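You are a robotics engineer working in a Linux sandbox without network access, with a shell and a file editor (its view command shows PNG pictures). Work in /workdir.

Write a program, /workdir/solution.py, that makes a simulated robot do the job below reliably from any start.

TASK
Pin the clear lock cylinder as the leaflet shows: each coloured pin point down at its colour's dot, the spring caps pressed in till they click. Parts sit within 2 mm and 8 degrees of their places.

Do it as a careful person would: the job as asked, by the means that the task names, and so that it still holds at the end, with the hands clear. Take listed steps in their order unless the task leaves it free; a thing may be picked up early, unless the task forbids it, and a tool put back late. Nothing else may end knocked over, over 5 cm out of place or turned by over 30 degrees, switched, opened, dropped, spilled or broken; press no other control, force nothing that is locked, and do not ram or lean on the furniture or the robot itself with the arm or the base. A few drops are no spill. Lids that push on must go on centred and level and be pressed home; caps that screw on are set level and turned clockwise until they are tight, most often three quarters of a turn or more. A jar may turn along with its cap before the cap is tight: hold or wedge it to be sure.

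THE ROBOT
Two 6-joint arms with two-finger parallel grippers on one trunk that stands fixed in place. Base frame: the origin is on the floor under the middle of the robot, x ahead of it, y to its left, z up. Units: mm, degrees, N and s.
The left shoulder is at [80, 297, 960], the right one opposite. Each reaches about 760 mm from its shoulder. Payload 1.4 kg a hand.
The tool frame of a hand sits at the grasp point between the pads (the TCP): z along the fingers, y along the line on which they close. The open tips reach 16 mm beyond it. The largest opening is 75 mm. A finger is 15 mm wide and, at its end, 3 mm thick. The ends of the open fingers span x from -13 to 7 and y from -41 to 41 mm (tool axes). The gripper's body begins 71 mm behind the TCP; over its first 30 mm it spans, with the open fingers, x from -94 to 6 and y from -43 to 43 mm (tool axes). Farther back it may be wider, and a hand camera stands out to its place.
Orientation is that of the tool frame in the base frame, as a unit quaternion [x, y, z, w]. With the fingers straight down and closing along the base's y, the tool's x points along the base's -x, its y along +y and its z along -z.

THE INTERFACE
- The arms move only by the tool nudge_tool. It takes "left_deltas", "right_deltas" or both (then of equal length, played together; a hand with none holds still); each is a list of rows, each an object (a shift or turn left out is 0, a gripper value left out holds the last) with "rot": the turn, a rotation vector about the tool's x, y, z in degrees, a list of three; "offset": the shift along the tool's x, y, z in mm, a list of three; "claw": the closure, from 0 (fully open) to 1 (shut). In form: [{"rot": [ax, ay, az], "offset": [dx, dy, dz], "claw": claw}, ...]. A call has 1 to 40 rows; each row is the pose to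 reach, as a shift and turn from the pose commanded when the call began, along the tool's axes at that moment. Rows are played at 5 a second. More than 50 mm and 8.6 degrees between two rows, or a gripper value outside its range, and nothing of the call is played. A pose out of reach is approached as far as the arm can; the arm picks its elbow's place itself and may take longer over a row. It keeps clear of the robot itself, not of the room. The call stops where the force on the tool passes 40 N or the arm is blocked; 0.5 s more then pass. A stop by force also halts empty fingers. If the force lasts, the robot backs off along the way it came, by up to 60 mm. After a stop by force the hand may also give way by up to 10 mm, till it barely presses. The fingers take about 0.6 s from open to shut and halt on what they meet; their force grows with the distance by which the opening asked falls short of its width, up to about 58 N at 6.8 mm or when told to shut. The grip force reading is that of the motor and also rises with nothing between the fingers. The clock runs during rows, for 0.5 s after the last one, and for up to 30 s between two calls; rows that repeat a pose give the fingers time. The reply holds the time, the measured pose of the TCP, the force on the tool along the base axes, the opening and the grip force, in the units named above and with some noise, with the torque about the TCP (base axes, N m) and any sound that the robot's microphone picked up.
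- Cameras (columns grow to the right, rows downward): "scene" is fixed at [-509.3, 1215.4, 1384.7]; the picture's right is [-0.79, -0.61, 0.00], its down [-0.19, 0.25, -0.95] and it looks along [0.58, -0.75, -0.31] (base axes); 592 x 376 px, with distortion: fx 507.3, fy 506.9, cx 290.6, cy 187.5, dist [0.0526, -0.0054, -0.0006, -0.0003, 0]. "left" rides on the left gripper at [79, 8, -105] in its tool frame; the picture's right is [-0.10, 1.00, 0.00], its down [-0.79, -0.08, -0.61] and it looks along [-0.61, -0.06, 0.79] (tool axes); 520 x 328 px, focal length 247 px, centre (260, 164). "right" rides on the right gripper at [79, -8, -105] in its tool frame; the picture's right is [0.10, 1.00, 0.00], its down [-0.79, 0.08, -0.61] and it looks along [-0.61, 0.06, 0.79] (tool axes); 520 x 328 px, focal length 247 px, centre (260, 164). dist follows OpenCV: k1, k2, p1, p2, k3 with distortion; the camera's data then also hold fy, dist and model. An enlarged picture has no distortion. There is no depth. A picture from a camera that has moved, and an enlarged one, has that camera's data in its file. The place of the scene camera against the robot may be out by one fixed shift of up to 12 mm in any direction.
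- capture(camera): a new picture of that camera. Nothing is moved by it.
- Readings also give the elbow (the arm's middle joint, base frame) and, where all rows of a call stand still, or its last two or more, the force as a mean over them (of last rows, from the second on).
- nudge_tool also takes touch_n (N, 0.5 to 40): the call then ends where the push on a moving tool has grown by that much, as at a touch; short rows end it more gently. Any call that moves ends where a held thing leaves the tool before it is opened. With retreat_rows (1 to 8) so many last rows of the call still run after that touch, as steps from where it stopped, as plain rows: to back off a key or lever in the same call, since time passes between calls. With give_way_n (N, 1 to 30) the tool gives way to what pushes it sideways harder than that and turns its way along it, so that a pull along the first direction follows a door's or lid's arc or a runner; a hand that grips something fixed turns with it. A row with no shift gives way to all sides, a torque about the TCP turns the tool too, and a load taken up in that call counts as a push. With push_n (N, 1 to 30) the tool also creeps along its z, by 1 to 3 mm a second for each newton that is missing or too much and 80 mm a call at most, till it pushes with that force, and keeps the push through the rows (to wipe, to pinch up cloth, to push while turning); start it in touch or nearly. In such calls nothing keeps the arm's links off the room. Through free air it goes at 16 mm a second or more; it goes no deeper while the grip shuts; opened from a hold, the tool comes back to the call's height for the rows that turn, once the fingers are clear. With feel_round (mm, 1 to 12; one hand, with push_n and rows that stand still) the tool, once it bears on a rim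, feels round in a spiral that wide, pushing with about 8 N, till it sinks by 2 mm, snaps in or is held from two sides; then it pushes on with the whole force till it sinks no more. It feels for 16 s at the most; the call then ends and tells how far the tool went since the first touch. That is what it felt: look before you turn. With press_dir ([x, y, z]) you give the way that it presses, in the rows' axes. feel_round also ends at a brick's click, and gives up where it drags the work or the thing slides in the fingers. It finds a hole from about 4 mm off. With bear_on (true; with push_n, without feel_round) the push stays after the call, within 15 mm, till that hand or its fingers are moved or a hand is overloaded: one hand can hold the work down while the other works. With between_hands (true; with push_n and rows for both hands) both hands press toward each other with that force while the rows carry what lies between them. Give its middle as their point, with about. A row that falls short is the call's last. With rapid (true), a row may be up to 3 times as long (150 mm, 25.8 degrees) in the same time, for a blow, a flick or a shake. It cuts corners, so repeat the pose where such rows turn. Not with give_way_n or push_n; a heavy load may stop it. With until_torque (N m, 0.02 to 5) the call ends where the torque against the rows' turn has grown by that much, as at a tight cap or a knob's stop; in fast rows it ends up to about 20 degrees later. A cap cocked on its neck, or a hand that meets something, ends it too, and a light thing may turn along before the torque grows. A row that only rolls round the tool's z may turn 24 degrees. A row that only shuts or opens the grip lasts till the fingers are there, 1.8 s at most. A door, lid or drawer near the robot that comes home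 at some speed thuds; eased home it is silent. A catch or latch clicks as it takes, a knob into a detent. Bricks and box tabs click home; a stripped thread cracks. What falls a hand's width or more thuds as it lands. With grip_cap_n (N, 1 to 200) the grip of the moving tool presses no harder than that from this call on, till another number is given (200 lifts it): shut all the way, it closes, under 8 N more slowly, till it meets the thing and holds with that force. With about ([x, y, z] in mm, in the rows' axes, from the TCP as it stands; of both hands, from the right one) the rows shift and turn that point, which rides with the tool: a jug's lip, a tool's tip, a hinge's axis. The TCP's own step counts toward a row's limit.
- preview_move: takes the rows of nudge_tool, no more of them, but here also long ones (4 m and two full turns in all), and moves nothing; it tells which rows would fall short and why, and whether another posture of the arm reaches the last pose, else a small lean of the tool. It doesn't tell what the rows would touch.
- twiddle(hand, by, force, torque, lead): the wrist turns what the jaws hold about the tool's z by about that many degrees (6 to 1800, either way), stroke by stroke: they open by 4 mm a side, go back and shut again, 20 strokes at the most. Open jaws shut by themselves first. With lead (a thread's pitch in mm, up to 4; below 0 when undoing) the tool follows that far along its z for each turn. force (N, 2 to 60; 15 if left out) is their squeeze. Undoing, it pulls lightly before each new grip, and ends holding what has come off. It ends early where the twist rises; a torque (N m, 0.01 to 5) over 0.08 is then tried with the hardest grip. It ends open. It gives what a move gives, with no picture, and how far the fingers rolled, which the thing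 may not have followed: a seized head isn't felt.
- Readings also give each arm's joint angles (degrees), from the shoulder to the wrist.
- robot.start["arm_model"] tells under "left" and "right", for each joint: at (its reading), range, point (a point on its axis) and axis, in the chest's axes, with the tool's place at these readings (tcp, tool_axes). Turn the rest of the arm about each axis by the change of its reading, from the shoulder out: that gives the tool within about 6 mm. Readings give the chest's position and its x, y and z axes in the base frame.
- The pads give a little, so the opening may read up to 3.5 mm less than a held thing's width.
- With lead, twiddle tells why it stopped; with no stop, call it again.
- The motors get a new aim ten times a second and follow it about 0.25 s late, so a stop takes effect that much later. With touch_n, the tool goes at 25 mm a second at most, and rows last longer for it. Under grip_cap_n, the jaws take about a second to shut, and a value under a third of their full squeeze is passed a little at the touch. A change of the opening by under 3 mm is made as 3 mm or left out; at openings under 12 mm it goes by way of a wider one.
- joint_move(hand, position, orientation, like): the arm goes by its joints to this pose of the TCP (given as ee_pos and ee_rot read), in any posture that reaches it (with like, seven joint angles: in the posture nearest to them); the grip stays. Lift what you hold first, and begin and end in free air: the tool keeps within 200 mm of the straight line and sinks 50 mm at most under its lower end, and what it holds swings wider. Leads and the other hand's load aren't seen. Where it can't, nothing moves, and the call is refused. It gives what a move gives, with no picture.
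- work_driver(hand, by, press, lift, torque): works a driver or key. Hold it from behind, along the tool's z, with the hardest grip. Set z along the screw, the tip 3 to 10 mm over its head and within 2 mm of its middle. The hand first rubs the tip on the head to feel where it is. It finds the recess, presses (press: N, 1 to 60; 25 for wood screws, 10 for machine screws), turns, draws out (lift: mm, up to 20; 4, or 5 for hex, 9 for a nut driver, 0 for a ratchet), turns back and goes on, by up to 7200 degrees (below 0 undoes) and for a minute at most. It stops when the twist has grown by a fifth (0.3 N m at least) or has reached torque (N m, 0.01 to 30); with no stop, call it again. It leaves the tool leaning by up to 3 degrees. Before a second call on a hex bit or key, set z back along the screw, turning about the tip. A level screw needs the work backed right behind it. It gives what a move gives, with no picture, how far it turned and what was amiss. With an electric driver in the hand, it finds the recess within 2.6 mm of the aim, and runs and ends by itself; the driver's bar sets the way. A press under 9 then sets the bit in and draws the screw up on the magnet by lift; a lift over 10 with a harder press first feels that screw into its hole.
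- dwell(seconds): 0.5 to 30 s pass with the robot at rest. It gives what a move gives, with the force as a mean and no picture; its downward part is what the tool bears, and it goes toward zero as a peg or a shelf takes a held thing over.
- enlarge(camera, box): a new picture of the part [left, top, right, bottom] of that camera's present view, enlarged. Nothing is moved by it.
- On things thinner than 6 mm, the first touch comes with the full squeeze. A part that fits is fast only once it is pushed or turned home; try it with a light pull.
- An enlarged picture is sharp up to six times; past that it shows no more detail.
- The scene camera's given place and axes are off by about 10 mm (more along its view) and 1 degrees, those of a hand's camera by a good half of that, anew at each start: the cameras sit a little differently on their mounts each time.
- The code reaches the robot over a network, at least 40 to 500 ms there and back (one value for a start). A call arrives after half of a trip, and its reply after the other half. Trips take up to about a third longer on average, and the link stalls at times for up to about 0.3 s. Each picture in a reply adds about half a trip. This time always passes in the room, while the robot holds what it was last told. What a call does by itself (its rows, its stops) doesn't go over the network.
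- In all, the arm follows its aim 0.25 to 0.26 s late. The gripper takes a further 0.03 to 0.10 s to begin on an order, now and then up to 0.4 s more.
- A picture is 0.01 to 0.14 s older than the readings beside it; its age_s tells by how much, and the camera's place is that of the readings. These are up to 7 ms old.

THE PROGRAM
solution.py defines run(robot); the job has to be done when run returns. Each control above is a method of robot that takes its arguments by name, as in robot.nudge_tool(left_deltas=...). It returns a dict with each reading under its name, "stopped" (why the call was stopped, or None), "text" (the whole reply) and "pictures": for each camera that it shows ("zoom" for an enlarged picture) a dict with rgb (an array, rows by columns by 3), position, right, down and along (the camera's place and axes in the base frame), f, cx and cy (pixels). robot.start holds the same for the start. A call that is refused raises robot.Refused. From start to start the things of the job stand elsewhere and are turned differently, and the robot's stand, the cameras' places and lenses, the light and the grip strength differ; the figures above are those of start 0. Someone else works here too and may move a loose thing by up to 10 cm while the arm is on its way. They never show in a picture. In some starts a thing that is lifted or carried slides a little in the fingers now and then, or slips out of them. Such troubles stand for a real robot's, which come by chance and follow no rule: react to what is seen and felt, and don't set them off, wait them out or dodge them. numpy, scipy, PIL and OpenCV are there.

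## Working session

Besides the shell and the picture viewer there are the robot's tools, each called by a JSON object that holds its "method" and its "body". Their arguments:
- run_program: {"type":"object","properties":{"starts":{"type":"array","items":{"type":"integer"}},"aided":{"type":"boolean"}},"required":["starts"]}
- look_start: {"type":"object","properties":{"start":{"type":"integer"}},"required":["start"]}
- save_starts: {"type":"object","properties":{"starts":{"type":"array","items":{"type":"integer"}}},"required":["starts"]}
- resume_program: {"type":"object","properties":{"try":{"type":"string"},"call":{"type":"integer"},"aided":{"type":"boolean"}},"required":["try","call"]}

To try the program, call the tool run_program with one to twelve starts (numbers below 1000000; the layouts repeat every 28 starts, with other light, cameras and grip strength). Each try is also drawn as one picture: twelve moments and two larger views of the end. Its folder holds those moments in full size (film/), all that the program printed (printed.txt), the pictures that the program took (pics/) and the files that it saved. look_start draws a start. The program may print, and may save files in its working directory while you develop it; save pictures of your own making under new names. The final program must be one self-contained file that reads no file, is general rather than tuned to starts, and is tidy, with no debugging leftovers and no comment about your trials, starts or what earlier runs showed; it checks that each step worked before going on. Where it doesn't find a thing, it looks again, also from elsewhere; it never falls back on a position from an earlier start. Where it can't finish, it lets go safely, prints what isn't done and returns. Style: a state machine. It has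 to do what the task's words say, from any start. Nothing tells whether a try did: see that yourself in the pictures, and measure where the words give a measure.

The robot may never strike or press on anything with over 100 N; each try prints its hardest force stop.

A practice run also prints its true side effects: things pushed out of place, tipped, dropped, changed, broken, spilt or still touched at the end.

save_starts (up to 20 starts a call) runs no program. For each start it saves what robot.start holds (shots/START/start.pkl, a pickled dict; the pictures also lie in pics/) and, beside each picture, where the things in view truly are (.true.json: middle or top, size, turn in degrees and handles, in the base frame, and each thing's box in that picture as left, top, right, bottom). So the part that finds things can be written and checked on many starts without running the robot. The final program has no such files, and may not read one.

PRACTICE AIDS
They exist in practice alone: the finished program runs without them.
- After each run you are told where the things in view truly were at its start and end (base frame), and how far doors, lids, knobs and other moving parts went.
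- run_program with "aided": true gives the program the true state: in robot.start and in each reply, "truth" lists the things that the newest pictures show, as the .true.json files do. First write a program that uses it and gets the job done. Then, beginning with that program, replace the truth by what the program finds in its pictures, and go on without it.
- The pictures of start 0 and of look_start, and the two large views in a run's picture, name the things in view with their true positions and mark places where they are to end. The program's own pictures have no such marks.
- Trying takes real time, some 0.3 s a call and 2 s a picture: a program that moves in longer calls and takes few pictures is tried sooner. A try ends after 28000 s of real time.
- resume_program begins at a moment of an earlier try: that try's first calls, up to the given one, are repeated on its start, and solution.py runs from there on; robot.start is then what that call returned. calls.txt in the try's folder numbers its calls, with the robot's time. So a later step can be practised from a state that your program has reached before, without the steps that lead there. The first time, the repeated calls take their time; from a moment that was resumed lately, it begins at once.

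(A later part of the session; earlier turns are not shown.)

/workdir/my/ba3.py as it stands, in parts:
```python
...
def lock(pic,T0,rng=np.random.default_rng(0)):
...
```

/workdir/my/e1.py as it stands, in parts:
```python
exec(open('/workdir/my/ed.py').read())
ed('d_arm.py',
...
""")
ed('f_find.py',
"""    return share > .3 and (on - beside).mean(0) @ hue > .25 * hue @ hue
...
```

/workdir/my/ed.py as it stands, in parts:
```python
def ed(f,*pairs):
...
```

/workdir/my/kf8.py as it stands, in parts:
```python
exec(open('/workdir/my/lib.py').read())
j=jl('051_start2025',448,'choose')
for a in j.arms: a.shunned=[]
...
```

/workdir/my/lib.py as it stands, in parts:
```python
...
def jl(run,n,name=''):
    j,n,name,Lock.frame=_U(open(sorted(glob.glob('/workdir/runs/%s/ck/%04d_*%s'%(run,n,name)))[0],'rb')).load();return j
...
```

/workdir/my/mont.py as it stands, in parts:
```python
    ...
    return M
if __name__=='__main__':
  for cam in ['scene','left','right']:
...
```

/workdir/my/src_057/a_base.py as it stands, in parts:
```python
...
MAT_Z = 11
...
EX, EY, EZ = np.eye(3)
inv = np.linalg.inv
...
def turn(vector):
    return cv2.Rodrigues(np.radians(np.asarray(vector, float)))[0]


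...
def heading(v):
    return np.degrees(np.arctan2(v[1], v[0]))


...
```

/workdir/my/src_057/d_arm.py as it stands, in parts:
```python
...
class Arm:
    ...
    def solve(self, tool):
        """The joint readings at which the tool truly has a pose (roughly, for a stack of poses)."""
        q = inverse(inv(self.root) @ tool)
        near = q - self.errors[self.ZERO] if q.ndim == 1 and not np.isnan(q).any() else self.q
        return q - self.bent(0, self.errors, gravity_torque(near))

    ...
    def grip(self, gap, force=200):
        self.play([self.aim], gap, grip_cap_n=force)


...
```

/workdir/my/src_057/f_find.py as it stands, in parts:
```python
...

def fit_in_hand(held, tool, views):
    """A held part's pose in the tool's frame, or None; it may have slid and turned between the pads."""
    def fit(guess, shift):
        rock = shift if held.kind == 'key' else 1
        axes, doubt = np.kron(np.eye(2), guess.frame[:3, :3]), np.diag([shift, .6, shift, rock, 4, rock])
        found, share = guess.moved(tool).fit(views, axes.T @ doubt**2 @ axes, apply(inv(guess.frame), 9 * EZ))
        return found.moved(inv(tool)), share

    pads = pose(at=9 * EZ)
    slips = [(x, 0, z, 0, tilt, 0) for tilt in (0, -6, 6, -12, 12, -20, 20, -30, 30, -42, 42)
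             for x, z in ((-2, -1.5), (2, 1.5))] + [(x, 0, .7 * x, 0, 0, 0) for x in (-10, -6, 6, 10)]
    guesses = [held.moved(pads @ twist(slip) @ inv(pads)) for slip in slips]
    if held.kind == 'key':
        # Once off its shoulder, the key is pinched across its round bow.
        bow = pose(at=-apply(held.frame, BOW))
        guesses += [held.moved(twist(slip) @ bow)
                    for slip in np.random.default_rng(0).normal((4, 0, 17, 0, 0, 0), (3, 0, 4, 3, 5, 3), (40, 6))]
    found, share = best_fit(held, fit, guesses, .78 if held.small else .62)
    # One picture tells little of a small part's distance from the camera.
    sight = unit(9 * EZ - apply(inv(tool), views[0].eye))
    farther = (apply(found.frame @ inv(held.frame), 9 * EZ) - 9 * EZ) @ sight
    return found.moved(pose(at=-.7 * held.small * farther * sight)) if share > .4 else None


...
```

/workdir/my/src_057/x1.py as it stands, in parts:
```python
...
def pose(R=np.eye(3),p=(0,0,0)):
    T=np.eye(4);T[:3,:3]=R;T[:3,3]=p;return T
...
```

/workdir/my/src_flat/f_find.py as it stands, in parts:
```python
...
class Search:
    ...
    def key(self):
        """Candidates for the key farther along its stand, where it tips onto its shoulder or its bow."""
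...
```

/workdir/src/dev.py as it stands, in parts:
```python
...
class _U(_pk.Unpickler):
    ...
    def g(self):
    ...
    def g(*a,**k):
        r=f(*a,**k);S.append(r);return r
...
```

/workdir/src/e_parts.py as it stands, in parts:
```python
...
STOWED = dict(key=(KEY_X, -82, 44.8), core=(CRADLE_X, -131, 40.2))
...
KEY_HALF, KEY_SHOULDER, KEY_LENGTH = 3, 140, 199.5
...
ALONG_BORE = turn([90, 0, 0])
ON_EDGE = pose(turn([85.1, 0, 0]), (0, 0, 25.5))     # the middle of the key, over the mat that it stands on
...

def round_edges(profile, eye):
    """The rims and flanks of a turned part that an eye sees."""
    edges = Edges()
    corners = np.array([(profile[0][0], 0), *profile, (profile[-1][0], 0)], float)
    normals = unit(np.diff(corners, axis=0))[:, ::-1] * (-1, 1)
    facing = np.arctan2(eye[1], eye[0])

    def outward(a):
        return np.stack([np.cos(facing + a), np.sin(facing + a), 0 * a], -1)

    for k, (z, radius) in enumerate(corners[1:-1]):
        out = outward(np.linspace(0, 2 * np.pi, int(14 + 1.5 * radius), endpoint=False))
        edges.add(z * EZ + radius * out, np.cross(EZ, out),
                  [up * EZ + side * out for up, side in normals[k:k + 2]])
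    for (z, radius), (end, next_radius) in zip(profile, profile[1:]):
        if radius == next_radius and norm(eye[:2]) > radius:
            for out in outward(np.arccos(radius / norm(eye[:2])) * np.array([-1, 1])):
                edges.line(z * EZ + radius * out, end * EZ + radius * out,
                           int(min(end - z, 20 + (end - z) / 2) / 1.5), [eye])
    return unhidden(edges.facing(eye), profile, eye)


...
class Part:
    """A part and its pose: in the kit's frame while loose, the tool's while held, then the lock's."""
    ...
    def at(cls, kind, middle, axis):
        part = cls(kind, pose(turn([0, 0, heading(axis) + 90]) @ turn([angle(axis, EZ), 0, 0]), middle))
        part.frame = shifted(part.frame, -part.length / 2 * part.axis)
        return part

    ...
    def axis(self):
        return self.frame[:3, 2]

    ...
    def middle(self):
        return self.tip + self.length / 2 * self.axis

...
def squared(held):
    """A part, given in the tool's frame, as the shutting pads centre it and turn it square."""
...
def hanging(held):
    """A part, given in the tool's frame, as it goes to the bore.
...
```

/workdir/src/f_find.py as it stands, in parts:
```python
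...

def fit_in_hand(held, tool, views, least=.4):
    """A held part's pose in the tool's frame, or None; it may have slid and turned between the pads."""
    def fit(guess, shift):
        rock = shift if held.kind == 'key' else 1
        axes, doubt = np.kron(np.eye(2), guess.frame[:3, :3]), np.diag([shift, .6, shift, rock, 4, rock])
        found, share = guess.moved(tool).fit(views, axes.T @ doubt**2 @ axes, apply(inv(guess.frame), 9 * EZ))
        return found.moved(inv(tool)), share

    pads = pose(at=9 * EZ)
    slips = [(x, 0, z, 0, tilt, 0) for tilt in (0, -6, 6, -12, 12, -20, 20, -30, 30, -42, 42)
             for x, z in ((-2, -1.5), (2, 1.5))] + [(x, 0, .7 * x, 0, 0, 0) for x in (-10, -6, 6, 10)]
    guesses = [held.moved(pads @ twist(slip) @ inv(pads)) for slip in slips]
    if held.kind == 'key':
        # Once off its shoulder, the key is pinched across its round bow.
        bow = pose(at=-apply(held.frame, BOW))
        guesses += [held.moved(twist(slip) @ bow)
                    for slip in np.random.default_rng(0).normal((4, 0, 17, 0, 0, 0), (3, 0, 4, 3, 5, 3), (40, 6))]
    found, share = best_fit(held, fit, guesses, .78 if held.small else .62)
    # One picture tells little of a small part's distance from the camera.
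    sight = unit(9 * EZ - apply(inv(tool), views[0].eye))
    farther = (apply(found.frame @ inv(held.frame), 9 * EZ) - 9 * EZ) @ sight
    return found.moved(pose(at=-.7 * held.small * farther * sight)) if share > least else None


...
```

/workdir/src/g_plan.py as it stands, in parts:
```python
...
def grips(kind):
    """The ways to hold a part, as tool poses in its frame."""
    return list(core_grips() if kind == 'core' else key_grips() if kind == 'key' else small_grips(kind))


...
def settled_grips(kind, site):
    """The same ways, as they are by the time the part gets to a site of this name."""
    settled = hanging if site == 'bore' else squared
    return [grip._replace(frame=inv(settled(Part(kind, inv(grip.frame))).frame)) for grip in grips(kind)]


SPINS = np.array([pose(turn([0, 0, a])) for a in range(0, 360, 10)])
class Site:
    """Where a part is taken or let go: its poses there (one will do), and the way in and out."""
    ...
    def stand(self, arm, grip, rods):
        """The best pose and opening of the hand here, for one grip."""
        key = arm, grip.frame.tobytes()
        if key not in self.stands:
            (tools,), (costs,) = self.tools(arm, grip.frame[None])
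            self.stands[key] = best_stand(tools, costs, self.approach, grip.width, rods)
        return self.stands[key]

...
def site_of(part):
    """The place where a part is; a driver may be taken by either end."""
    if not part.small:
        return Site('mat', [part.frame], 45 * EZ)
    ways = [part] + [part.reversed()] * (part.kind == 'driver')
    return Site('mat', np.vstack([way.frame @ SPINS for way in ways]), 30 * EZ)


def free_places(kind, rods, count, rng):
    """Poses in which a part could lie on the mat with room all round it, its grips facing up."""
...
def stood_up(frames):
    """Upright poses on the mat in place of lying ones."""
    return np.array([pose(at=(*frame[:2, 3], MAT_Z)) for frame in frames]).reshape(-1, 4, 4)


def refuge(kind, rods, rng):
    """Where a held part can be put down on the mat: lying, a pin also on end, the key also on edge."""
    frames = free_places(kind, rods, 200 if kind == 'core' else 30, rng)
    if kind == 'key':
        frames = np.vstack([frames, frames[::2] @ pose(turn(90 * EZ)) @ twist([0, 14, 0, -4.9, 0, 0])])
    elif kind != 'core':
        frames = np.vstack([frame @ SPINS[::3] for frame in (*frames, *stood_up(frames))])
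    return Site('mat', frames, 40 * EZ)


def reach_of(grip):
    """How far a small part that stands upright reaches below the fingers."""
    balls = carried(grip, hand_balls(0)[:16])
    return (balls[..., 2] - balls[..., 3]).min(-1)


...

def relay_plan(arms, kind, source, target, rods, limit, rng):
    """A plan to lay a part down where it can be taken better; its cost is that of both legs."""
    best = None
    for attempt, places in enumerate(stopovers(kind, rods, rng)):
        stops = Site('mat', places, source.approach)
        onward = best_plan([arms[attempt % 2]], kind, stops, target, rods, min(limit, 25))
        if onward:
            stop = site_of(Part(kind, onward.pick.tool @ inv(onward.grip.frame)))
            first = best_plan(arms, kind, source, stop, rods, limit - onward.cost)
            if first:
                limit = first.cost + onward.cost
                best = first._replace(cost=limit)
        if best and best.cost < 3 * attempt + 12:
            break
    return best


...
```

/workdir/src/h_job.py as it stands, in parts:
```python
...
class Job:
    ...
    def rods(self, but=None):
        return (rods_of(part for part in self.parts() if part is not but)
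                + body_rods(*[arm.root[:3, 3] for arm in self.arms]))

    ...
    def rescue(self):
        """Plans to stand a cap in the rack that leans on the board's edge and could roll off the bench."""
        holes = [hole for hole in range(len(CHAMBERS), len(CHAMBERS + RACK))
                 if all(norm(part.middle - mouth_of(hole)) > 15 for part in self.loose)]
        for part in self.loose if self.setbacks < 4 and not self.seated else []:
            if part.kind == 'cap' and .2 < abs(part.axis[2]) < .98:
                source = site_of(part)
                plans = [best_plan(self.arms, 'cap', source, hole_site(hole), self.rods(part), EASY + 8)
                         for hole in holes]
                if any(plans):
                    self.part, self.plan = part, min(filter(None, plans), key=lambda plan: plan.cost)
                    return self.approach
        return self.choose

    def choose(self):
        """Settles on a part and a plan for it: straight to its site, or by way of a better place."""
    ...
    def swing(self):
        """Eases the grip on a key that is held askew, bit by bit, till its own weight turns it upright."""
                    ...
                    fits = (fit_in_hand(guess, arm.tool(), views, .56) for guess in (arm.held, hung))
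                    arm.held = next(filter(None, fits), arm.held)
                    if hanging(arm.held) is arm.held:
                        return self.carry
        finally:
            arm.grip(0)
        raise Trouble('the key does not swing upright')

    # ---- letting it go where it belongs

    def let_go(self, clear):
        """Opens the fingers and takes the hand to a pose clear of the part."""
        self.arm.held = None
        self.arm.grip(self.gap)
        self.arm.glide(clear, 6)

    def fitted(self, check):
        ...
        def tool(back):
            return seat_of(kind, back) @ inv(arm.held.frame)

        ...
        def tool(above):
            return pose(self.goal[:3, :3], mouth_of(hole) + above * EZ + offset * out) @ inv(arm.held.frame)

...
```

```bash
cd /workdir; cp -r src my/src_059; diff my/src_051/g_plan.py src/g_plan.py; diff my/src_051/h_job.py src/h_job.py; diff my/src_051/e_parts.py src/e_parts.py
```

```text
3c3
< Grip = collections.namedtuple('Grip', 'frame width cost')
---
> Grip = collections.namedtuple('Grip', 'frame width cost deeper', defaults=[0])
23c23
<     """Aslant over the bow, one finger on the key's shoulder."""
---
>     """Aslant over the bow, one finger on the key's shoulder; a fallen key any way, by the very fingertips."""
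28a29,35
>     for slant, side, tilt in itertools.product((27.6, 60, 90, 120, 152.4), (-1, 1), range(-180, 180, 8)):
>         axes = ALONG_BORE.T @ attitude(0, tilt, side * slant)
>         beyond = (norm(shoulder - BOW) - BOW_R) * (abs(slant - 90) > 45)
>         middle = BOW - beyond / 2 * np.sign(axes[2, 1]) * axes[:, 1]
>         cost = 10 * (-30 < tilt < 70) + 6 * (slant == 60) + 3 * (slant > 45)
>         yield Grip(pinch(axes, middle, (0, 0, 9.5)), 2 * BOW_R + beyond, cost + 8)
>         yield Grip(pinch(axes, middle, (3.6, 0, 15)), 2 * BOW_R + beyond, cost + 10, 3)
55,57c62,65
< def settled_grips(kind):
<     """The same ways, as they are once the pads have turned the part square."""
<     return [grip._replace(frame=inv(squared(Part(kind, inv(grip.frame))).frame)) for grip in grips(kind)]
---
> def settled_grips(kind, site):
>     """The same ways, as they are by the time the part gets to a site of this name."""
>     settled = hanging if site == 'bore' else squared
>     return [grip._replace(frame=inv(settled(Part(kind, inv(grip.frame))).frame)) for grip in grips(kind)]
132,133c140,141
<     middles, axes = resting(kind, spots, rng.uniform(-np.pi, np.pi, len(spots)), 1)
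<     length, radius = PROFILES[kind][-1]
---
>     middles, axes = resting(kind, spots, rng.uniform(-np.pi, np.pi, len(spots)), 0)
>     length, radius = (KEY_LENGTH, 20) if kind == 'key' else PROFILES[kind][-1]
138,139c146,148
<     frames = np.array([Part.at(kind, *place).frame for place in zip(middles[free], axes[free][:count])])
<     return frames.reshape(-1, 4, 4) @ pose(turn(-90 * EZ * (kind != 'core')))
---
>     rolls = dict(core=[0], key=[-90, 90]).get(kind, [-90])
>     return np.array([Part.at(kind, *place).frame @ pose(turn(roll * EZ))
>                      for place in zip(middles[free], axes[free][:count]) for roll in rolls]).reshape(-1, 4, 4)
148,150c157
<     """Where a held part can be put down: the key in its stand, any other on the mat."""
<     if kind == 'key':
<         return Site('mat', [pose(ALONG_BORE, STOWED[kind])], 45 * EZ)
---
>     """Where a held part can be put down on the mat: lying, a pin also on end, the key also on edge."""
152c159,161
<     if kind != 'core':
---
>     if kind == 'key':
>         frames = np.vstack([frames, frames[::2] @ pose(turn(90 * EZ)) @ twist([0, 14, 0, -4.9, 0, 0])])
>     elif kind != 'core':
224c233
<     taken, settled, best = grips(kind), settled_grips(kind), None
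---
>     taken, settled, best = grips(kind), settled_grips(kind, target.name), None
238a248,259
> def stopovers(kind, rods, rng):
>     """Stacks of poses in which to lay a part down on its way; the key goes flat on top of its stand."""
>     if kind == 'key':
>         for yaw, roll, _ in itertools.product((0, 180), (-90, 90), range(2)):
>             axes = turn(yaw * EZ) @ ALONG_BORE @ turn(roll * EZ)
>             yield [pinch(axes, KEY_REST, (-np.sign(axes[2, 0]) * KEY_HALF, -7, 74))]
>     else:
>         for attempt in range(100):
>             places = free_places(kind, rods, 4 + 80 // (1 + attempt), rng)
>             yield stood_up(places) if kind == 'driver' and attempt % 4 < 2 else places
> 
> 
242,244c263,264
<     for attempt in range(100):
<         places = free_places(kind, rods, 4 + 80 // (1 + attempt), rng)
<         stops = Site('mat', stood_up(places) if kind == 'driver' and attempt % 4 < 2 else places, source.approach)
---
>     for attempt, places in enumerate(stopovers(kind, rods, rng)):
>         stops = Site('mat', places, source.approach)
232c232
<             if cost > EASY + 8 and part.kind != 'key':
---
>             if cost > EASY + 8:
276,277c276,277
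<         if around[2, 3] > self.goal[2, 3] + .7:
<             arm.glide(self.goal)
---
>         if around[2, 3] > self.goal[2, 3] + .7 or grip.deeper:
>             arm.glide(shifted(self.goal, -grip.deeper * EZ))
311a312,313
>             if site.name == 'bore' and hanging(arm.held) is not arm.held:
>                 return self.swing
318a321,339
>     def swing(self):
>         """Eases the grip on a key that is held askew, bit by bit, till its own weight turns it upright."""
>         arm, hung = self.arm, hanging(self.arm.held)
>         self.go(arm, arm.solve(seat_of('key', TRAVEL['key'] + 30) @ inv(hung.frame)))
>         self.watch(arm)
>         try:
>             for force in (30, 15, 10, 7, 3, 2, 1, 1):
>                 arm.grip(0, force)
>                 arm.play([arm.aim] * (8 if force < 4 else 2))
>                 if force < 4:
>                     views = [arm.close_up(*sight) for sight in sights_of(hung.moved(arm.tool()))]
>                     fits = (fit_in_hand(guess, arm.tool(), views, .56) for guess in (arm.held, hung))
>                     arm.held = next(filter(None, fits), arm.held)
>                     if hanging(arm.held) is arm.held:
>                         return self.carry
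>         finally:
>             arm.grip(0)
>         raise Trouble('the key does not swing upright')
> 
528c549
<             if arm.held.kind != 'key' or tired:
---
>             if arm.held.kind != 'key' or self.site.name == 'mat' or self.setbacks > 4:
24a25,27
> ON_EDGE = pose(turn([85.1, 0, 0]), (0, 0, 25.5))     # the middle of the key, over the mat that it stands on
> KEY_REST = (KEY_X, -162, 40)                # the middle of the top of its stand
> HANGING_TILT = 30                           # of the hand, while the key swings upright in it
142,143c145,146
<             return np.array([(0, y, z, 4) for y in (-13, 3) for z in range(4, 200, 12)]
<                             + [(0, -28, BOW[2], 4)])
---
>             return np.array([(0, y, z, KEY_HALF) for y in (-14, 4) for z in range(4, 200, 12)]
>                             + [(*BOW + side * (BOW_R - KEY_HALF) * EY, KEY_HALF) for side in (-1, 1)])
192a196,207
> 
> 
> def hanging(held):
>     """A part, given in the tool's frame, as it goes to the bore.
> 
>     A key that is held askew, but deep enough and over its shoulder, swings upright on the way.
>     """
>     normal, pads = held.frame[:3, 0], pose(at=apply(held.frame, BOW))
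>     askew = HANGING_TILT - np.degrees(np.arctan2(normal[2], -normal[0]))
>     if held.kind == 'key' and abs(askew) > 28 and pads[2, 3] < 13 and held.frame[1, 1] > 0 and held.axis[1] < -.7:
>         return held.moved(pads @ pose(turn(askew * EY)) @ inv(pads))
>     return held
```

```bash
cd /workdir; export OMP_NUM_THREADS=1 OPENBLAS_NUM_THREADS=1; cat > /tmp/e.py <<'EOF'
exec(open('/workdir/my/ed.py').read())
ed('e_parts.py', ('\n\ndef hanging(held):',None),'', ('ON_EDGE = ','\n\ndef round_edges'), 'ON_EDGE = pose(turn([85.1, 0, 0]), (0, 0, 25.5))     # the middle of the key when it stands on the mat\n')
ed('h_job.py', ('    def swing(self):','    # ---- letting it go'), '',
"""            if site.name == 'bore' and hanging(arm.held) is not arm.held:
                return self.swing
""",'',
"""            source = site_of(part)
            for site in sites[:1]""","""            if sites and part.kind == 'key' and part.frame[1, 2] > -.99:
                sites.append(edge_site(self.rods(part), self.rng))
            source = site_of(part)
            for site in sites[:1]""")
ed('f_find.py','def fit_in_hand(held, tool, views, least=.4):','def fit_in_hand(held, tool, views):','farther * sight)) if share > least else None','farther * sight)) if share > .4 else None')
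ed('g_plan.py',('def settled_grips(','\n\nSPINS'),'''def settled_grips(kind):
    """The same ways, as they are once the pads have turned the part square."""
    return [grip._replace(frame=inv(squared(Part(kind, inv(grip.frame))).frame)) for grip in grips(kind)]
''','settled_grips(kind, target.name)','settled_grips(kind)',
('def stopovers(','        onward = best_plan'),'''def relay_plan(arms, kind, source, target, rods, limit, rng):
    """A plan to lay a part down where it can be taken better; its cost is that of both legs."""
    best = None
    for attempt in range(12 if kind == 'key' else 100):
        places = free_places(kind, rods, 4 + 80 // (1 + attempt), rng)
        stops = Site('mat', stood_up(places) if kind == 'driver' and attempt % 4 < 2 else places, source.approach)
''',
'product((27.6, 60, 90, 120, 152.4), (-1, 1), range(-180, 180, 8))','product((27.6, 90, 152.4), (-1, 1), range(-180, 180, 5))',
'cost = 10 * (-30 < tilt < 70) + 6 * (slant == 60) + 3 * (slant > 45)','cost = 3 * (slant == 90)',
('def refuge(','def reach_of'),'''def edge_site(rods, rng):
    """Places to stand a fallen key on edge, from which the usual grip takes it to the lock."""
    keys = [Part('key', frame) for _ in range(8) for frame in free_places('key', rods, 40, rng)[::2]]
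    keys = [key for key in keys if key.axis[1] < .1 and key.middle[1] < 0]
    frames = [pose(turn((heading(key.axis) + 90) * EZ), (*key.middle[:2], MAT_Z)) @ ON_EDGE for key in keys]
    return Site('mat', np.reshape(frames, (-1, 4, 4)) @ pose(at=-KEY_LENGTH / 2 * EZ), 45 * EZ,
                [14 + 4 * key.axis[1] for key in keys])


def refuge(kind, rods, rng):
    """Where a held part can be put down on the mat: lying, a pin also on end, the key also on edge."""
    frames = free_places(kind, rods, 200 if kind == 'core' else 30, rng)
    if kind == 'key':
        frames = np.vstack([frames, edge_site(rods, rng).frames])
    elif kind != 'core':
        frames = np.vstack([frame @ SPINS[::3] for frame in (*frames, *stood_up(frames))])
    return Site('mat', frames, 40 * EZ)


''')
EOF
python3 /tmp/e.py; cat > my/kf5.py <<'EOF'
exec(open('/workdir/my/lib.py').read())
j=jl('051_start2025',448,'choose')
for a in j.arms: a.shunned=[]
def desc(g):
    h=inv(g.frame);n=h[:3,0];return 'slant %.0f tilt %.0f c%.0f'%(np.degrees(np.arctan2(h[1,1],-h[1,2])),np.degrees(np.arctan2(n[2],-n[0])),g.cost)
def pd(k): return '%s h%d up%.1f n%.1f'%(k.middle.round(),heading(k.axis),k.frame[2,1],k.frame[2,0])
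others=[p for p in j.loose if p.kind!='key']
def tryit(part):
    s=pd(part)
    for leg in range(5):
        j.loose=others+[part];j.setbacks=0;t=time.time()
        try: j.choose()
        except Trouble as e: s+='\n     NONE %.0fs'%(time.time()-t);break
        p=j.plan;st=p.site.stand(p.arm,p.grip,j.rods(part));part=Part('key',st.tool@inv(p.grip.frame))
        s+='\n     %.0f (%.0f,%.0f) %s %s %s %.0fs -> %s'%(p.cost,p.pick.cost,st.cost,p.arm.name,desc(p.grip),p.arm.solve(p.pick.tool).round()[3:],time.time()-t,p.site.name if p.site.name=='bore' else pd(part)+str(p.arm.solve(st.tool).round()[3:]))
        if p.site.name=='bore': break
    print(s,flush=True)
def flat(x,y,h,roll): return Part('key',Part.at('key',np.array([x,y,14.]),turn(h*EZ)@EX).frame@pose(turn(roll*EZ)))
def edge(x,y,h): return Part('key',pose(turn((h+90)*EZ),(x,y,MAT_Z))@ON_EDGE@pose(at=-KEY_LENGTH/2*EZ))
if __name__=='__main__':
  f=np.array([[-0.0108, -0.9657, 0.2595, 83.6857], [-0.0018, -0.2595, -0.9658, -78.8869], [0.9999, -0.0109, 0.0011, 13.7932], [0.0, 0.0, 0.0, 1.0]])
  print(len(edge_site(j.rods(),j.rng).frames))
  tryit(Part('key',f));tryit(Part('key',pose(ALONG_BORE,STOWED['key'])))
  for h in (-98,-30,180,90): tryit(edge(0,-180,h))
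  for roll in (-90,90):
    for p in ((0,-190,-90),(0,-190,-110),(45,-180,-80),(115,-180,-90),(0,-180,0),(0,-180,180),(0,-190,90)):
        tryit(flat(*p,roll))
EOF
timeout 560 python3 my/kf5.py
```

```text
104
[ 110. -175.   14.] h-74 up-0.0 n1.0
     39 (16,13) right slant 28 tilt -40 c10 [ -9.  32. -32.] 9s -> [  15. -114.   36.] h-134 up1.0 n-0.0[66. 41. 29.]
     7 (1,4) right slant 30 tilt 20 c2 [-9. -7. 65.] 1s -> bore
[  82. -182.   45.] h-90 up1.0 n0.0
     7 (1,4) right slant 30 tilt 25 c2 [14. 29. 10.] 0s -> bore
[   0. -180.   36.] h-98 up1.0 n0.0
     6 (1,4) right slant 30 tilt 25 c2 [-4. 19. 17.] 1s -> bore
[   0. -180.   36.] h-30 up1.0 n0.0
     10 (3,4) right slant 30 tilt 40 c3 [ 53.  46. -52.] 1s -> bore
[   0. -180.   36.] h180 up1.0 n0.0
     14 (2,3) right slant 28 tilt -10 c8 [-6.  6. 99.] 1s -> bore
[   0. -180.   36.] h90 up1.0 n0.0
     28 (2,17) right slant 152 tilt 175 c10 [51. 33. 10.] 10s -> [ -13. -181.   36.] h1 up1.0 n0.0[-8.  1. 96.]
     23 (1,11) right slant -28 tilt -0 c10 [ -1. -12. -70.] 8s -> [ -36. -175.   36.] h-88 up1.0 n0.0[ 60. -31.  22.]
     7 (1,4) right slant 30 tilt 25 c2 [-1. 24.  8.] 0s -> bore
[   0. -190.   14.] h-90 up0.0 n-1.0
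     NONE 4s
[   0. -190.   14.] h-110 up0.0 n-1.0
     51 (36,4) right slant 28 tilt 65 c10 [70. 16. 40.] 5s -> bore
[  45. -180.   14.] h-80 up0.0 n-1.0
     NONE 12s
[ 115. -180.   14.] h-90 up0.0 n-1.0
     NONE 3s
[   0. -180.   14.] h0 up0.0 n-1.0
     NONE 12s
[   0. -180.   14.] h180 up0.0 n-1.0
     33 (6,16) right slant -152 tilt 140 c10 [-23.  40. -44.] 9s -> [ -58. -179.   36.] h-168 up1.0 n0.0[ 32. -44. -39.]
     10 (4,4) right slant 30 tilt 15 c2 [ -4. -20. 103.] 1s -> bore
[   0. -190.   14.] h90 up0.0 n-1.0
     41 (4,27) right slant 152 tilt 140 c10 [-38.   4.  -3.] 9s -> [  31. -242.   36.] h-23 up1.0 n0.0[-23.  33. 102.]
     23 (1,11) right slant -28 tilt 20 c10 [ -8.   1. -64.] 9s -> [  28. -201.   37.] h-66 up1.0 n-0.0[  8. -28. -19.]
     7 (1,4) right slant 30 tilt 25 c2 [ 34.  32. -19.] 1s -> bore
[   0. -190.   14.] h-90 up0.0 n1.0
     NONE 4s
[   0. -190.   14.] h-110 up0.0 n1.0
     29 (4,15) right slant 28 tilt -40 c10 [-47.   0.  -0.] 9s -> [ 30. -95.  36.] h-137 up1.0 n-0.0[62. 43. 36.]
     7 (1,4) right slant 30 tilt 15 c2 [-3. -4. 68.] 1s -> bore
[  45. -180.   14.] h-80 up0.0 n1.0
     29 (5,13) right slant 28 tilt -40 c10 [-23.  29. -27.] 10s -> [  15. -121.   36.] h-135 up1.0 n-0.0[66. 41. 29.]
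     7 (1,4) right slant 30 tilt 20 c2 [-9. -7. 65.] 1s -> bore
[ 115. -180.   14.] h-90 up0.0 n1.0
     NONE 4s
[   0. -180.   14.] h0 up0.0 n1.0
     NONE 12s
[   0. -180.   14.] h180 up0.0 n1.0
     NONE 13s
[   0. -190.   14.] h90 up0.0 n1.0
     NONE 12s
```

```bash
cd /workdir; ls; ls my | head -100; wc -l src/*.py; diff <(cat my/src_051/*.py) <(cat src/*.py) | wc -l
```

```text
__pycache__
ex
my
pics
runs
shots
solution.py
src
start0
sur
G.pkl
G4.pkl
T.pkl
T3.pkl
T4.pkl
a.png
b.png
b.sh
ba.py
ba2.py
ba3.py
ba4.py
ba5.py
ba6.py
body.pkl
c.png
cand
cand.py
capR.pkl
capfit.py
capfit2.py
capfit3.py
capfit4.py
cmp.py
coll.py
core.py
core2.py
cp.py
cs.py
dh.py
drv.py
e1.py
e2.py
e3.py
ed.py
f1.txt
f2.txt
fc.py
ff.py
final.py
final_042.py
final_047.py
final_048.py
final_052.py
fr.pkl
fr.py
fs.py
fuzz.py
fw.py
fz1.py
insp.pkl
jf.py
keep1008
kf.py
kf2.py
kf3.py
kf4.py
kf5.py
kf6.py
kf7.py
kf8.py
kf9.py
kp.py
ks.py
kt.py
l19.py
lag2.py
lagt.py
lib.py
links.py
m.py
m_left_0.png
m_left_18.png
m_left_27.png
m_left_9.png
m_right_0.png
m_right_18.png
m_right_27.png
m_right_9.png
m_scene_0.png
m_scene_18.png
m_scene_27.png
m_scene_9.png
mem.py
mock.py
mont.py
near.py
o.sh
o1.txt
o2.txt
pe.py
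pe0.txt
pe1.txt
pp.py
reach.py
reach2.py
replan.py
rl.py
rough.py
s.sh
   202 src/a_base.py
   356 src/b_edges.py
   120 src/c_room.py
   410 src/d_arm.py
   135 src/dev.py
   193 src/e_parts.py
   518 src/f_find.py
   336 src/g_plan.py
   579 src/h_job.py
    31 src/kin0.py
    40 src/x0.py
    82 src/x1.py
     3 src/z_run.py
  3005 total
188
```

```bash
cd /workdir; cat src/g_plan.py
```

```text
# ---------------------------------------------------------------- choosing grips and viewpoints

Grip = collections.namedtuple('Grip', 'frame width cost deeper', defaults=[0])
Stand = collections.namedtuple('Stand', 'cost tool gap')
Plan = collections.namedtuple('Plan', 'cost arm grip pick site')
EASY, HOPELESS = 14, 70                     # costs of plans


def pinch(axes, on_part, on_pads):
    """The tool's pose that brings a point between the pads to a point of the part."""
    return pose(axes, np.subtract(on_part, axes @ on_pads))


def core_grips():
    for tilt, lean in itertools.product(range(0, 60, 10), range(-40, 41, 8)):
        for way, z, width, cost in ((90, 140, 56, 5), (90, 144, 56, 7), (90, 104, 49.4, 0),
                                    (90, 85, 49.4, 0), (-90, 75, 49.4, 0)):
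            yield Grip(pinch(ALONG_BORE.T @ attitude(way, tilt, lean), z * EZ, (-3, 0, 2)), width,
                       cost + abs(tilt - 35) / 20 + abs(lean) / 20)


def key_grips():
    """Aslant over the bow, one finger on the key's shoulder; a fallen key any way, by the very fingertips."""
    shoulder = np.array([0, 12.3, KEY_SHOULDER])
    for slant, tilt, shallow in itertools.product((30, 35, 40), range(15, 55, 5), range(4)):
        axes = ALONG_BORE.T @ attitude(0, tilt, slant)
        width = (shoulder - BOW) @ axes[:, 1] + BOW_R
        yield Grip(pinch(axes, shoulder, (-1, width / 2, 9 + shallow)), width, 2 + 2 * shallow + abs(tilt - 25) / 20)
    for slant, side, tilt in itertools.product((27.6, 90, 152.4), (-1, 1), range(-180, 180, 5)):
        axes = ALONG_BORE.T @ attitude(0, tilt, side * slant)
        beyond = (norm(shoulder - BOW) - BOW_R) * (abs(slant - 90) > 45)
        middle = BOW - beyond / 2 * np.sign(axes[2, 1]) * axes[:, 1]
        cost = 3 * (slant == 90)
        yield Grip(pinch(axes, middle, (0, 0, 9.5)), 2 * BOW_R + beyond, cost + 8)
        yield Grip(pinch(axes, middle, (3.6, 0, 15)), 2 * BOW_R + beyond, cost + 10, 3)


def small_grips(kind):
    """Across the upper end, from end to end, and for a cap also by its spring."""
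    top, width = PROFILES[kind][-1][0], 2 * PROFILES[kind][-2][1]
    ways = [(tilt, 0, top - down, 0, width, (5 - min(down, 5))**2 / 5 + abs(tilt - 25) / 25)
            for tilt in range(-110, 151, 5) for down in (1, 3, 5, 8)[:4 - (kind == 'cap')]]
    ways += [(0, lean, top / 2, aside, top, 3 + abs(aside)) for lean in (-90, 90) for aside in (0, -4, 4)]
    if kind == 'cap':
        ways += [(side * tilt, 0, z, 0, 10.2, 2) for side in (-1, 1) for tilt in (70, 90, 110) for z in (7, 12)]
    for (tilt, lean, z, aside, across, cost), shallow in itertools.product(ways, (0, 2, 4)):
        yield Grip(pinch(attitude(0, tilt, lean), z * EZ, (1, aside, 9 + shallow)), across, cost + shallow)
    if kind != 'cap':
        # A leaning hand reaches farthest, but its upper finger needs a deep hold.
        for tilt, side, lean, down in itertools.product(range(30, 61, 5), (-1, 1), (20, 30, 35, 40), (4, 6)):
            yield Grip(pinch(attitude(0, tilt, side * lean), (top - down) * EZ, (1, 0, 9)), width + 4,
                       lean / 2 + 2 * (6 - down))


@functools.cache
def grips(kind):
    """The ways to hold a part, as tool poses in its frame."""
    return list(core_grips() if kind == 'core' else key_grips() if kind == 'key' else small_grips(kind))


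@functools.cache
def settled_grips(kind):
    """The same ways, as they are once the pads have turned the part square."""
    return [grip._replace(frame=inv(squared(Part(kind, inv(grip.frame))).frame)) for grip in grips(kind)]


SPINS = np.array([pose(turn([0, 0, a])) for a in range(0, 360, 10)])


class Site:
    """Where a part is taken or let go: its poses there (one will do), and the way in and out."""

    def __init__(self, name, frames, approach, costs=0, hole=None):
        self.name, self.frames, self.approach = name, np.array(frames), np.array(approach)
        self.costs, self.hole = np.array(costs), hole
        self.stands = {}

    def tools(self, arm, holds):
        """The tool's poses, and what they cost, for each of a stack of holds on the part."""
        tools, costs = self.frames @ holds[:, None], self.costs
        if self.name == 'hole':
            sink = sink_of(holds)[:, None]
            tools[..., 2, 3] -= sink
            costs = costs + np.where(sink > 5, (10 - sink)**2 / 3, np.inf)
        return tools, costs + posture_cost(arm, tools, self.approach)

    def stand(self, arm, grip, rods):
        """The best pose and opening of the hand here, for one grip."""
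        key = arm, grip.frame.tobytes()
        if key not in self.stands:
            (tools,), (costs,) = self.tools(arm, grip.frame[None])
            self.stands[key] = best_stand(tools, costs, self.approach, grip.width, rods)
        return self.stands[key]

    def release(self, arm, grip, rods):
        """The stand for letting go; a little above the mat where the fingertips would touch it first."""
        for height in (0, 2, 4, 7, 12) if self.name == 'mat' else (0,):
            raised = Site(self.name, shifted(self.frames, height * EZ), self.approach, self.costs)
            stand = raised.stand(arm, grip, rods)
            if stand.tool is not None:
                return stand
        raise Trouble(f'the {arm.held.kind} cannot be put in place as it is held')


def mouth_of(hole):
    """The mouth of a chamber or, counting on from those, of a hole in the caps' rack."""
    if hole < len(CHAMBERS):
        return Lock.to_kit((LOCK_X, CHAMBERS[hole], LOCK_TOP))
    return np.array([*RACK[hole - len(CHAMBERS)], RACK_Z], float)


def seat_of(kind, short=0):
    """The pose of core or key when it is so many millimetres short of home."""
    return Lock.frame @ pose(ALONG_BORE, SEATED[kind] - short * EY)


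def hole_site(hole):
    return Site('hole', shifted(SPINS, mouth_of(hole)), 24 * EZ, hole=hole)


def bore_site(kind):
    """Core and key are carried in only so far; the fingers push them the rest of the way."""
    shorts = dict(core=(50, 68), key=(6, 14))[kind]
    return Site('bore', [seat_of(kind, short) for short in shorts],
                (TRAVEL[kind] + 14 - shorts[0]) * seat_of(kind)[:3, 2], (0, 1))


def site_of(part):
    """The place where a part is; a driver may be taken by either end."""
    if not part.small:
        return Site('mat', [part.frame], 45 * EZ)
    ways = [part] + [part.reversed()] * (part.kind == 'driver')
    return Site('mat', np.vstack([way.frame @ SPINS for way in ways]), 30 * EZ)


def free_places(kind, rods, count, rng):
    """Poses in which a part could lie on the mat with room all round it, its grips facing up."""
    spots = rng.uniform((BOARD[0] + 45, BOARD[2] + 45, 0), (BOARD[1] - 45, BOARD[3] - 45, 0), (3000, 3))
    middles, axes = resting(kind, spots, rng.uniform(-np.pi, np.pi, len(spots)), 0)
    length, radius = (KEY_LENGTH, 20) if kind == 'key' else PROFILES[kind][-1]
    line = middles[:, None] + np.linspace(-.5, .5, 7)[:, None] * length * axes[:, None]
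    line[..., 2] = MAT_Z + radius + 8
    room = clearance(np.dstack([line, np.zeros(line.shape[:2])]), rods, FIXTURES[:-1], far=50)
    free = (room > radius + 12) & (terrain(line) == MAT_Z).all(1)
    rolls = dict(core=[0], key=[-90, 90]).get(kind, [-90])
    return np.array([Part.at(kind, *place).frame @ pose(turn(roll * EZ))
                     for place in zip(middles[free], axes[free][:count]) for roll in rolls]).reshape(-1, 4, 4)


def stood_up(frames):
    """Upright poses on the mat in place of lying ones."""
    return np.array([pose(at=(*frame[:2, 3], MAT_Z)) for frame in frames]).reshape(-1, 4, 4)


def edge_site(rods, rng):
    """Places to stand a fallen key on edge, from which the usual grip takes it to the lock."""
    keys = [Part('key', frame) for _ in range(8) for frame in free_places('key', rods, 40, rng)[::2]]
    keys = [key for key in keys if key.axis[1] < .1 and key.middle[1] < 0]
    frames = [pose(turn((heading(key.axis) + 90) * EZ), (*key.middle[:2], MAT_Z)) @ ON_EDGE for key in keys]
    return Site('mat', np.reshape(frames, (-1, 4, 4)) @ pose(at=-KEY_LENGTH / 2 * EZ), 45 * EZ,
                [14 + 4 * key.axis[1] for key in keys])


def refuge(kind, rods, rng):
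    """Where a held part can be put down on the mat: lying, a pin also on end, the key also on edge."""
    frames = free_places(kind, rods, 200 if kind == 'core' else 30, rng)
    if kind == 'key':
        frames = np.vstack([frames, edge_site(rods, rng).frames])
    elif kind != 'core':
        frames = np.vstack([frame @ SPINS[::3] for frame in (*frames, *stood_up(frames))])
    return Site('mat', frames, 40 * EZ)


def reach_of(grip):
    """How far a small part that stands upright reaches below the fingers."""
    balls = carried(grip, hand_balls(0)[:16])
    return (balls[..., 2] - balls[..., 3]).min(-1)


def sink_of(grip):
    """How deep into a hole the part is taken before it is let go."""
    return np.minimum(reach_of(grip) - 1.5, 10)


def posture_cost(arm, tools, approach):
    """For a stack of poses, each reached by a straight approach: infinite where out of reach."""
    body = hand_balls(0)[-24:]
    lowest = (tools[..., 2, :3] @ body[:, :3].T - body[:, 3]).min(-1) + tools[..., 2, 3]
    cost = np.where((lowest > -1) & (joint_room(arm.solve(backed(tools, approach[2]))) > 0), 0, np.inf)
    for share in (0, 1):
        q = arm.solve(shifted(tools, share * approach))
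        room = np.minimum(joint_room(q), np.nan_to_num(q[..., 2] - 22) / 2)
        cost = cost + np.where(room > 3, np.maximum(14 - room, 0)**2 / 30
                               + (q[..., 0] / 62)**8 + (q[..., 4] / 40)**2 + (q[..., 5] / 90)**2, np.inf)
    for tool in arm.shunned:
        alike = np.interp((tools * tool)[..., :3, :3].sum((-1, -2)), (2.7, 3), (0, 1))
        cost = cost + 10 * alike * (norm((tools - tool)[..., :3, 3]) < 45)
    return cost


def backed(tools, height):
    """Poses drawn back upward in the pads' own plane, so that the fingers clear what is between them."""
    tools = tools.copy()
    tools[..., :3, 3] += height * unit(EZ - tools[..., 2:3, 1] * tools[..., :3, 1])
    return tools


def opened(tools, by):
    """Poses raised so that the lower finger, opened by so much, is no lower than when shut."""
    tools = tools.copy()
    tools[..., 2, 3] += by / 2 * np.abs(tools[..., 2, 1])
    return tools


def best_stand(tools, costs, approach, width, rods):
    """The cheapest of the tool's poses once crowding is counted, with the opening to use.

    What lies right under the fingertips crowds them less than what stands beside them.
    """
    hopeful = np.argsort(costs)[:min(40, np.isfinite(costs).sum())]
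    best = Stand(np.inf, None, None)
    for spare, extra in ((10, 0), (6, 3)) if width else ((0, 0),):
        if len(hopeful) and costs.min() + extra < best.cost:
            gap, there = min(width + spare, FULL_GAP), opened(tools[hopeful], spare * (width < 45))
            sweep = np.array([shifted(there, share * approach) for share in (0, .3, 1)]
                             + [backed(there, height) for height in (3, .4 * approach[2], approach[2])])
            lowest, *others = clearance(carried(sweep, hand_balls(gap)), rods, far=6)
            room = np.min([np.maximum(lowest, 2.5 * lowest), *others], 0)
            total = costs[hopeful] + extra + np.interp(room, (-.81, -.8, .5, 1.5, 3, 5), (1e9, 40, 13, 6, 2, 0))
            if total.min() < min(best.cost, 1e3):
                best = Stand(total.min(), tools[hopeful[total.argmin()]], gap)
    return best


def best_plan(arms, kind, source, target, rods, limit):
    """The cheapest way to take a part from site to site, if there is one under the limit."""
    def postures(site, ways):
        holds = np.array([grip.frame for grip in ways])
        return np.array([site.tools(arm, holds)[1].min(1, initial=np.inf) for arm in arms])

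    taken, settled, best = grips(kind), settled_grips(kind), None
    first, second = postures(source, taken), postures(target, settled)
    least = first + second + [grip.cost for grip in taken]
    for which, k in zip(*np.unravel_index(np.argsort(least, None), least.shape)):
        if least[which, k] >= limit - .5:
            break
        arm, grip = arms[which], taken[k]
        pick = source.stand(arm, grip, rods)
        if grip.cost + pick.cost + second[which, k] < limit:
            cost = grip.cost + pick.cost + target.stand(arm, settled[k], rods).cost
            if cost < limit:
                best, limit = Plan(cost, arm, grip, pick, target), cost
    return best


def relay_plan(arms, kind, source, target, rods, limit, rng):
    """A plan to lay a part down where it can be taken better; its cost is that of both legs."""
    best = None
    for attempt in range(12 if kind == 'key' else 100):
        places = free_places(kind, rods, 4 + 80 // (1 + attempt), rng)
        stops = Site('mat', stood_up(places) if kind == 'driver' and attempt % 4 < 2 else places, source.approach)
        onward = best_plan([arms[attempt % 2]], kind, stops, target, rods, min(limit, 25))
        if onward:
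            stop = site_of(Part(kind, onward.pick.tool @ inv(onward.grip.frame)))
            first = best_plan(arms, kind, source, stop, rods, limit - onward.cost)
            if first:
                limit = first.cost + onward.cost
                best = first._replace(cost=limit)
        if best and best.cost < 3 * attempt + 12:
            break
    return best


def best_touch(arms, point, approach, rods):
    """An arm, a tool pose and a point of the shut fingers with which to press on a point."""
    if approach[2]:
        pad, choices = (4.5, 0, FINGER_TIP), itertools.product(range(-60, 61, 10), range(5, 50, 5), [0])
    else:
        pad, choices = (-1, 4, 8), itertools.product((-15, 0, 15), range(0, 55, 5), range(0, 30, 5))
    choices = np.array(list(choices))
    tools = np.array([pinch(attitude(*choice), point, pad) for choice in choices])
    stands = {arm: best_stand(tools, posture_cost(arm, tools, approach) + np.abs(choices) @ (.02, .15, .05),
                              approach, 0, rods) for arm in arms}
    arm = min(arms, key=lambda arm: stands[arm].cost + 3 * (arm is not arms[0]))
    if stands[arm].tool is None:
        raise Trouble('no hand can press there')
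    return arm, stands[arm].tool, np.array(pad)


@functools.cache
def glances():
    """Tool axes, each with a direction in the picture's free half and a share of the distance."""
    draws = np.random.default_rng(0).uniform((-170, -30, -45, -.6, -.42, .9),
                                             (170, 80, 45, .6, -.2, 1.5), (5000, 6))
    return (np.array([attitude(*draw[:3]) for draw in draws]),
            unit(np.c_[draws[:, 3:5], np.ones(len(draws))]), draws[:, 5])


def viewpoint(arm, point, distance, fault, rods, room=18):
    """Joint readings from which the camera sees a point; fault(eyes) rates the camera's places."""
    axes, sights, shares = glances()
    eyes = point - np.einsum('nij,nj->ni', axes @ arm.lens[:3, :3], sights) * shares[:, None] * distance
    tools = np.tile(np.eye(4), (len(axes), 1, 1))
    tools[:, :3, :3], tools[:, :3, 3] = axes, eyes - axes @ arm.lens[:3, 3]
    q = arm.solve(tools)
    cost = fault(eyes) + 20 * shares + np.abs(q - arm.q).max(1) / 12 + (q[:, 4] / 25)**2
    fit = (joint_room(q) > 5) & (q[:, 2] > 35) & (q[:, 2] < 150) & (tools[:, 2, 3] > 70)
    order = np.nonzero(fit)[0][np.argsort(cost[fit])]
    for some in np.array_split(order, 1 + len(order) // 40) if len(order) else []:
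        free = clearance(carried(tools[some], hand_balls(arm.gap)), rods, far=room + 1) > room
        if free.any():
            return q[some[free.argmax()]]
    raise Trouble(f'the {arm.name} camera finds no place to look from')


def vantages(arms, spots, weights, count, rng):
    """Arms and joint readings from which, taken together, the spots are seen best from above."""
    options = []
    for arm in arms:
        draws = rng.uniform((-140, -30, -20, -230, -480), (140, 15, 20, 100, 510), (3000, 5))
        tools = np.array([pose(attitude(*draw[:3]), (*draw[3:], 180)) for draw in draws])
        tools = tools[clearance(carried(tools, hand_balls(0)), boxes=()) > 25]
        q = arm.solve(tools)
        view = copy.deepcopy(arm.wide)
        view.hide([apply(inv(arm.lens), hull) for hull in hand_hulls(0, 4)])
        for k in np.nonzero((joint_room(q) > 5) & (q[:, 2] > 40) & (q[:, 2] < 140))[0]:
            view.camera = tools[k] @ arm.lens
            seen = view.shows(view.project(spots), 15) & ~screened(spots, view.eye, [RACK_BLOCK])
            options.append((arm, q[k], view.eye, seen * unit(view.eye - spots)[:, 2]**4))
    chosen = []
    for _ in range(count):
        best = max(options, key=lambda option: weights @ option[3])
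        weights = weights * (1 - .6 * best[3])
        options = [option for option in options if norm(option[2] - best[2]) > 90]
        chosen.append(best)
    return [option[:2] for option in sorted(chosen, key=lambda o: (o[0].name, o[1][5] > 0, o[2][1]))]
```

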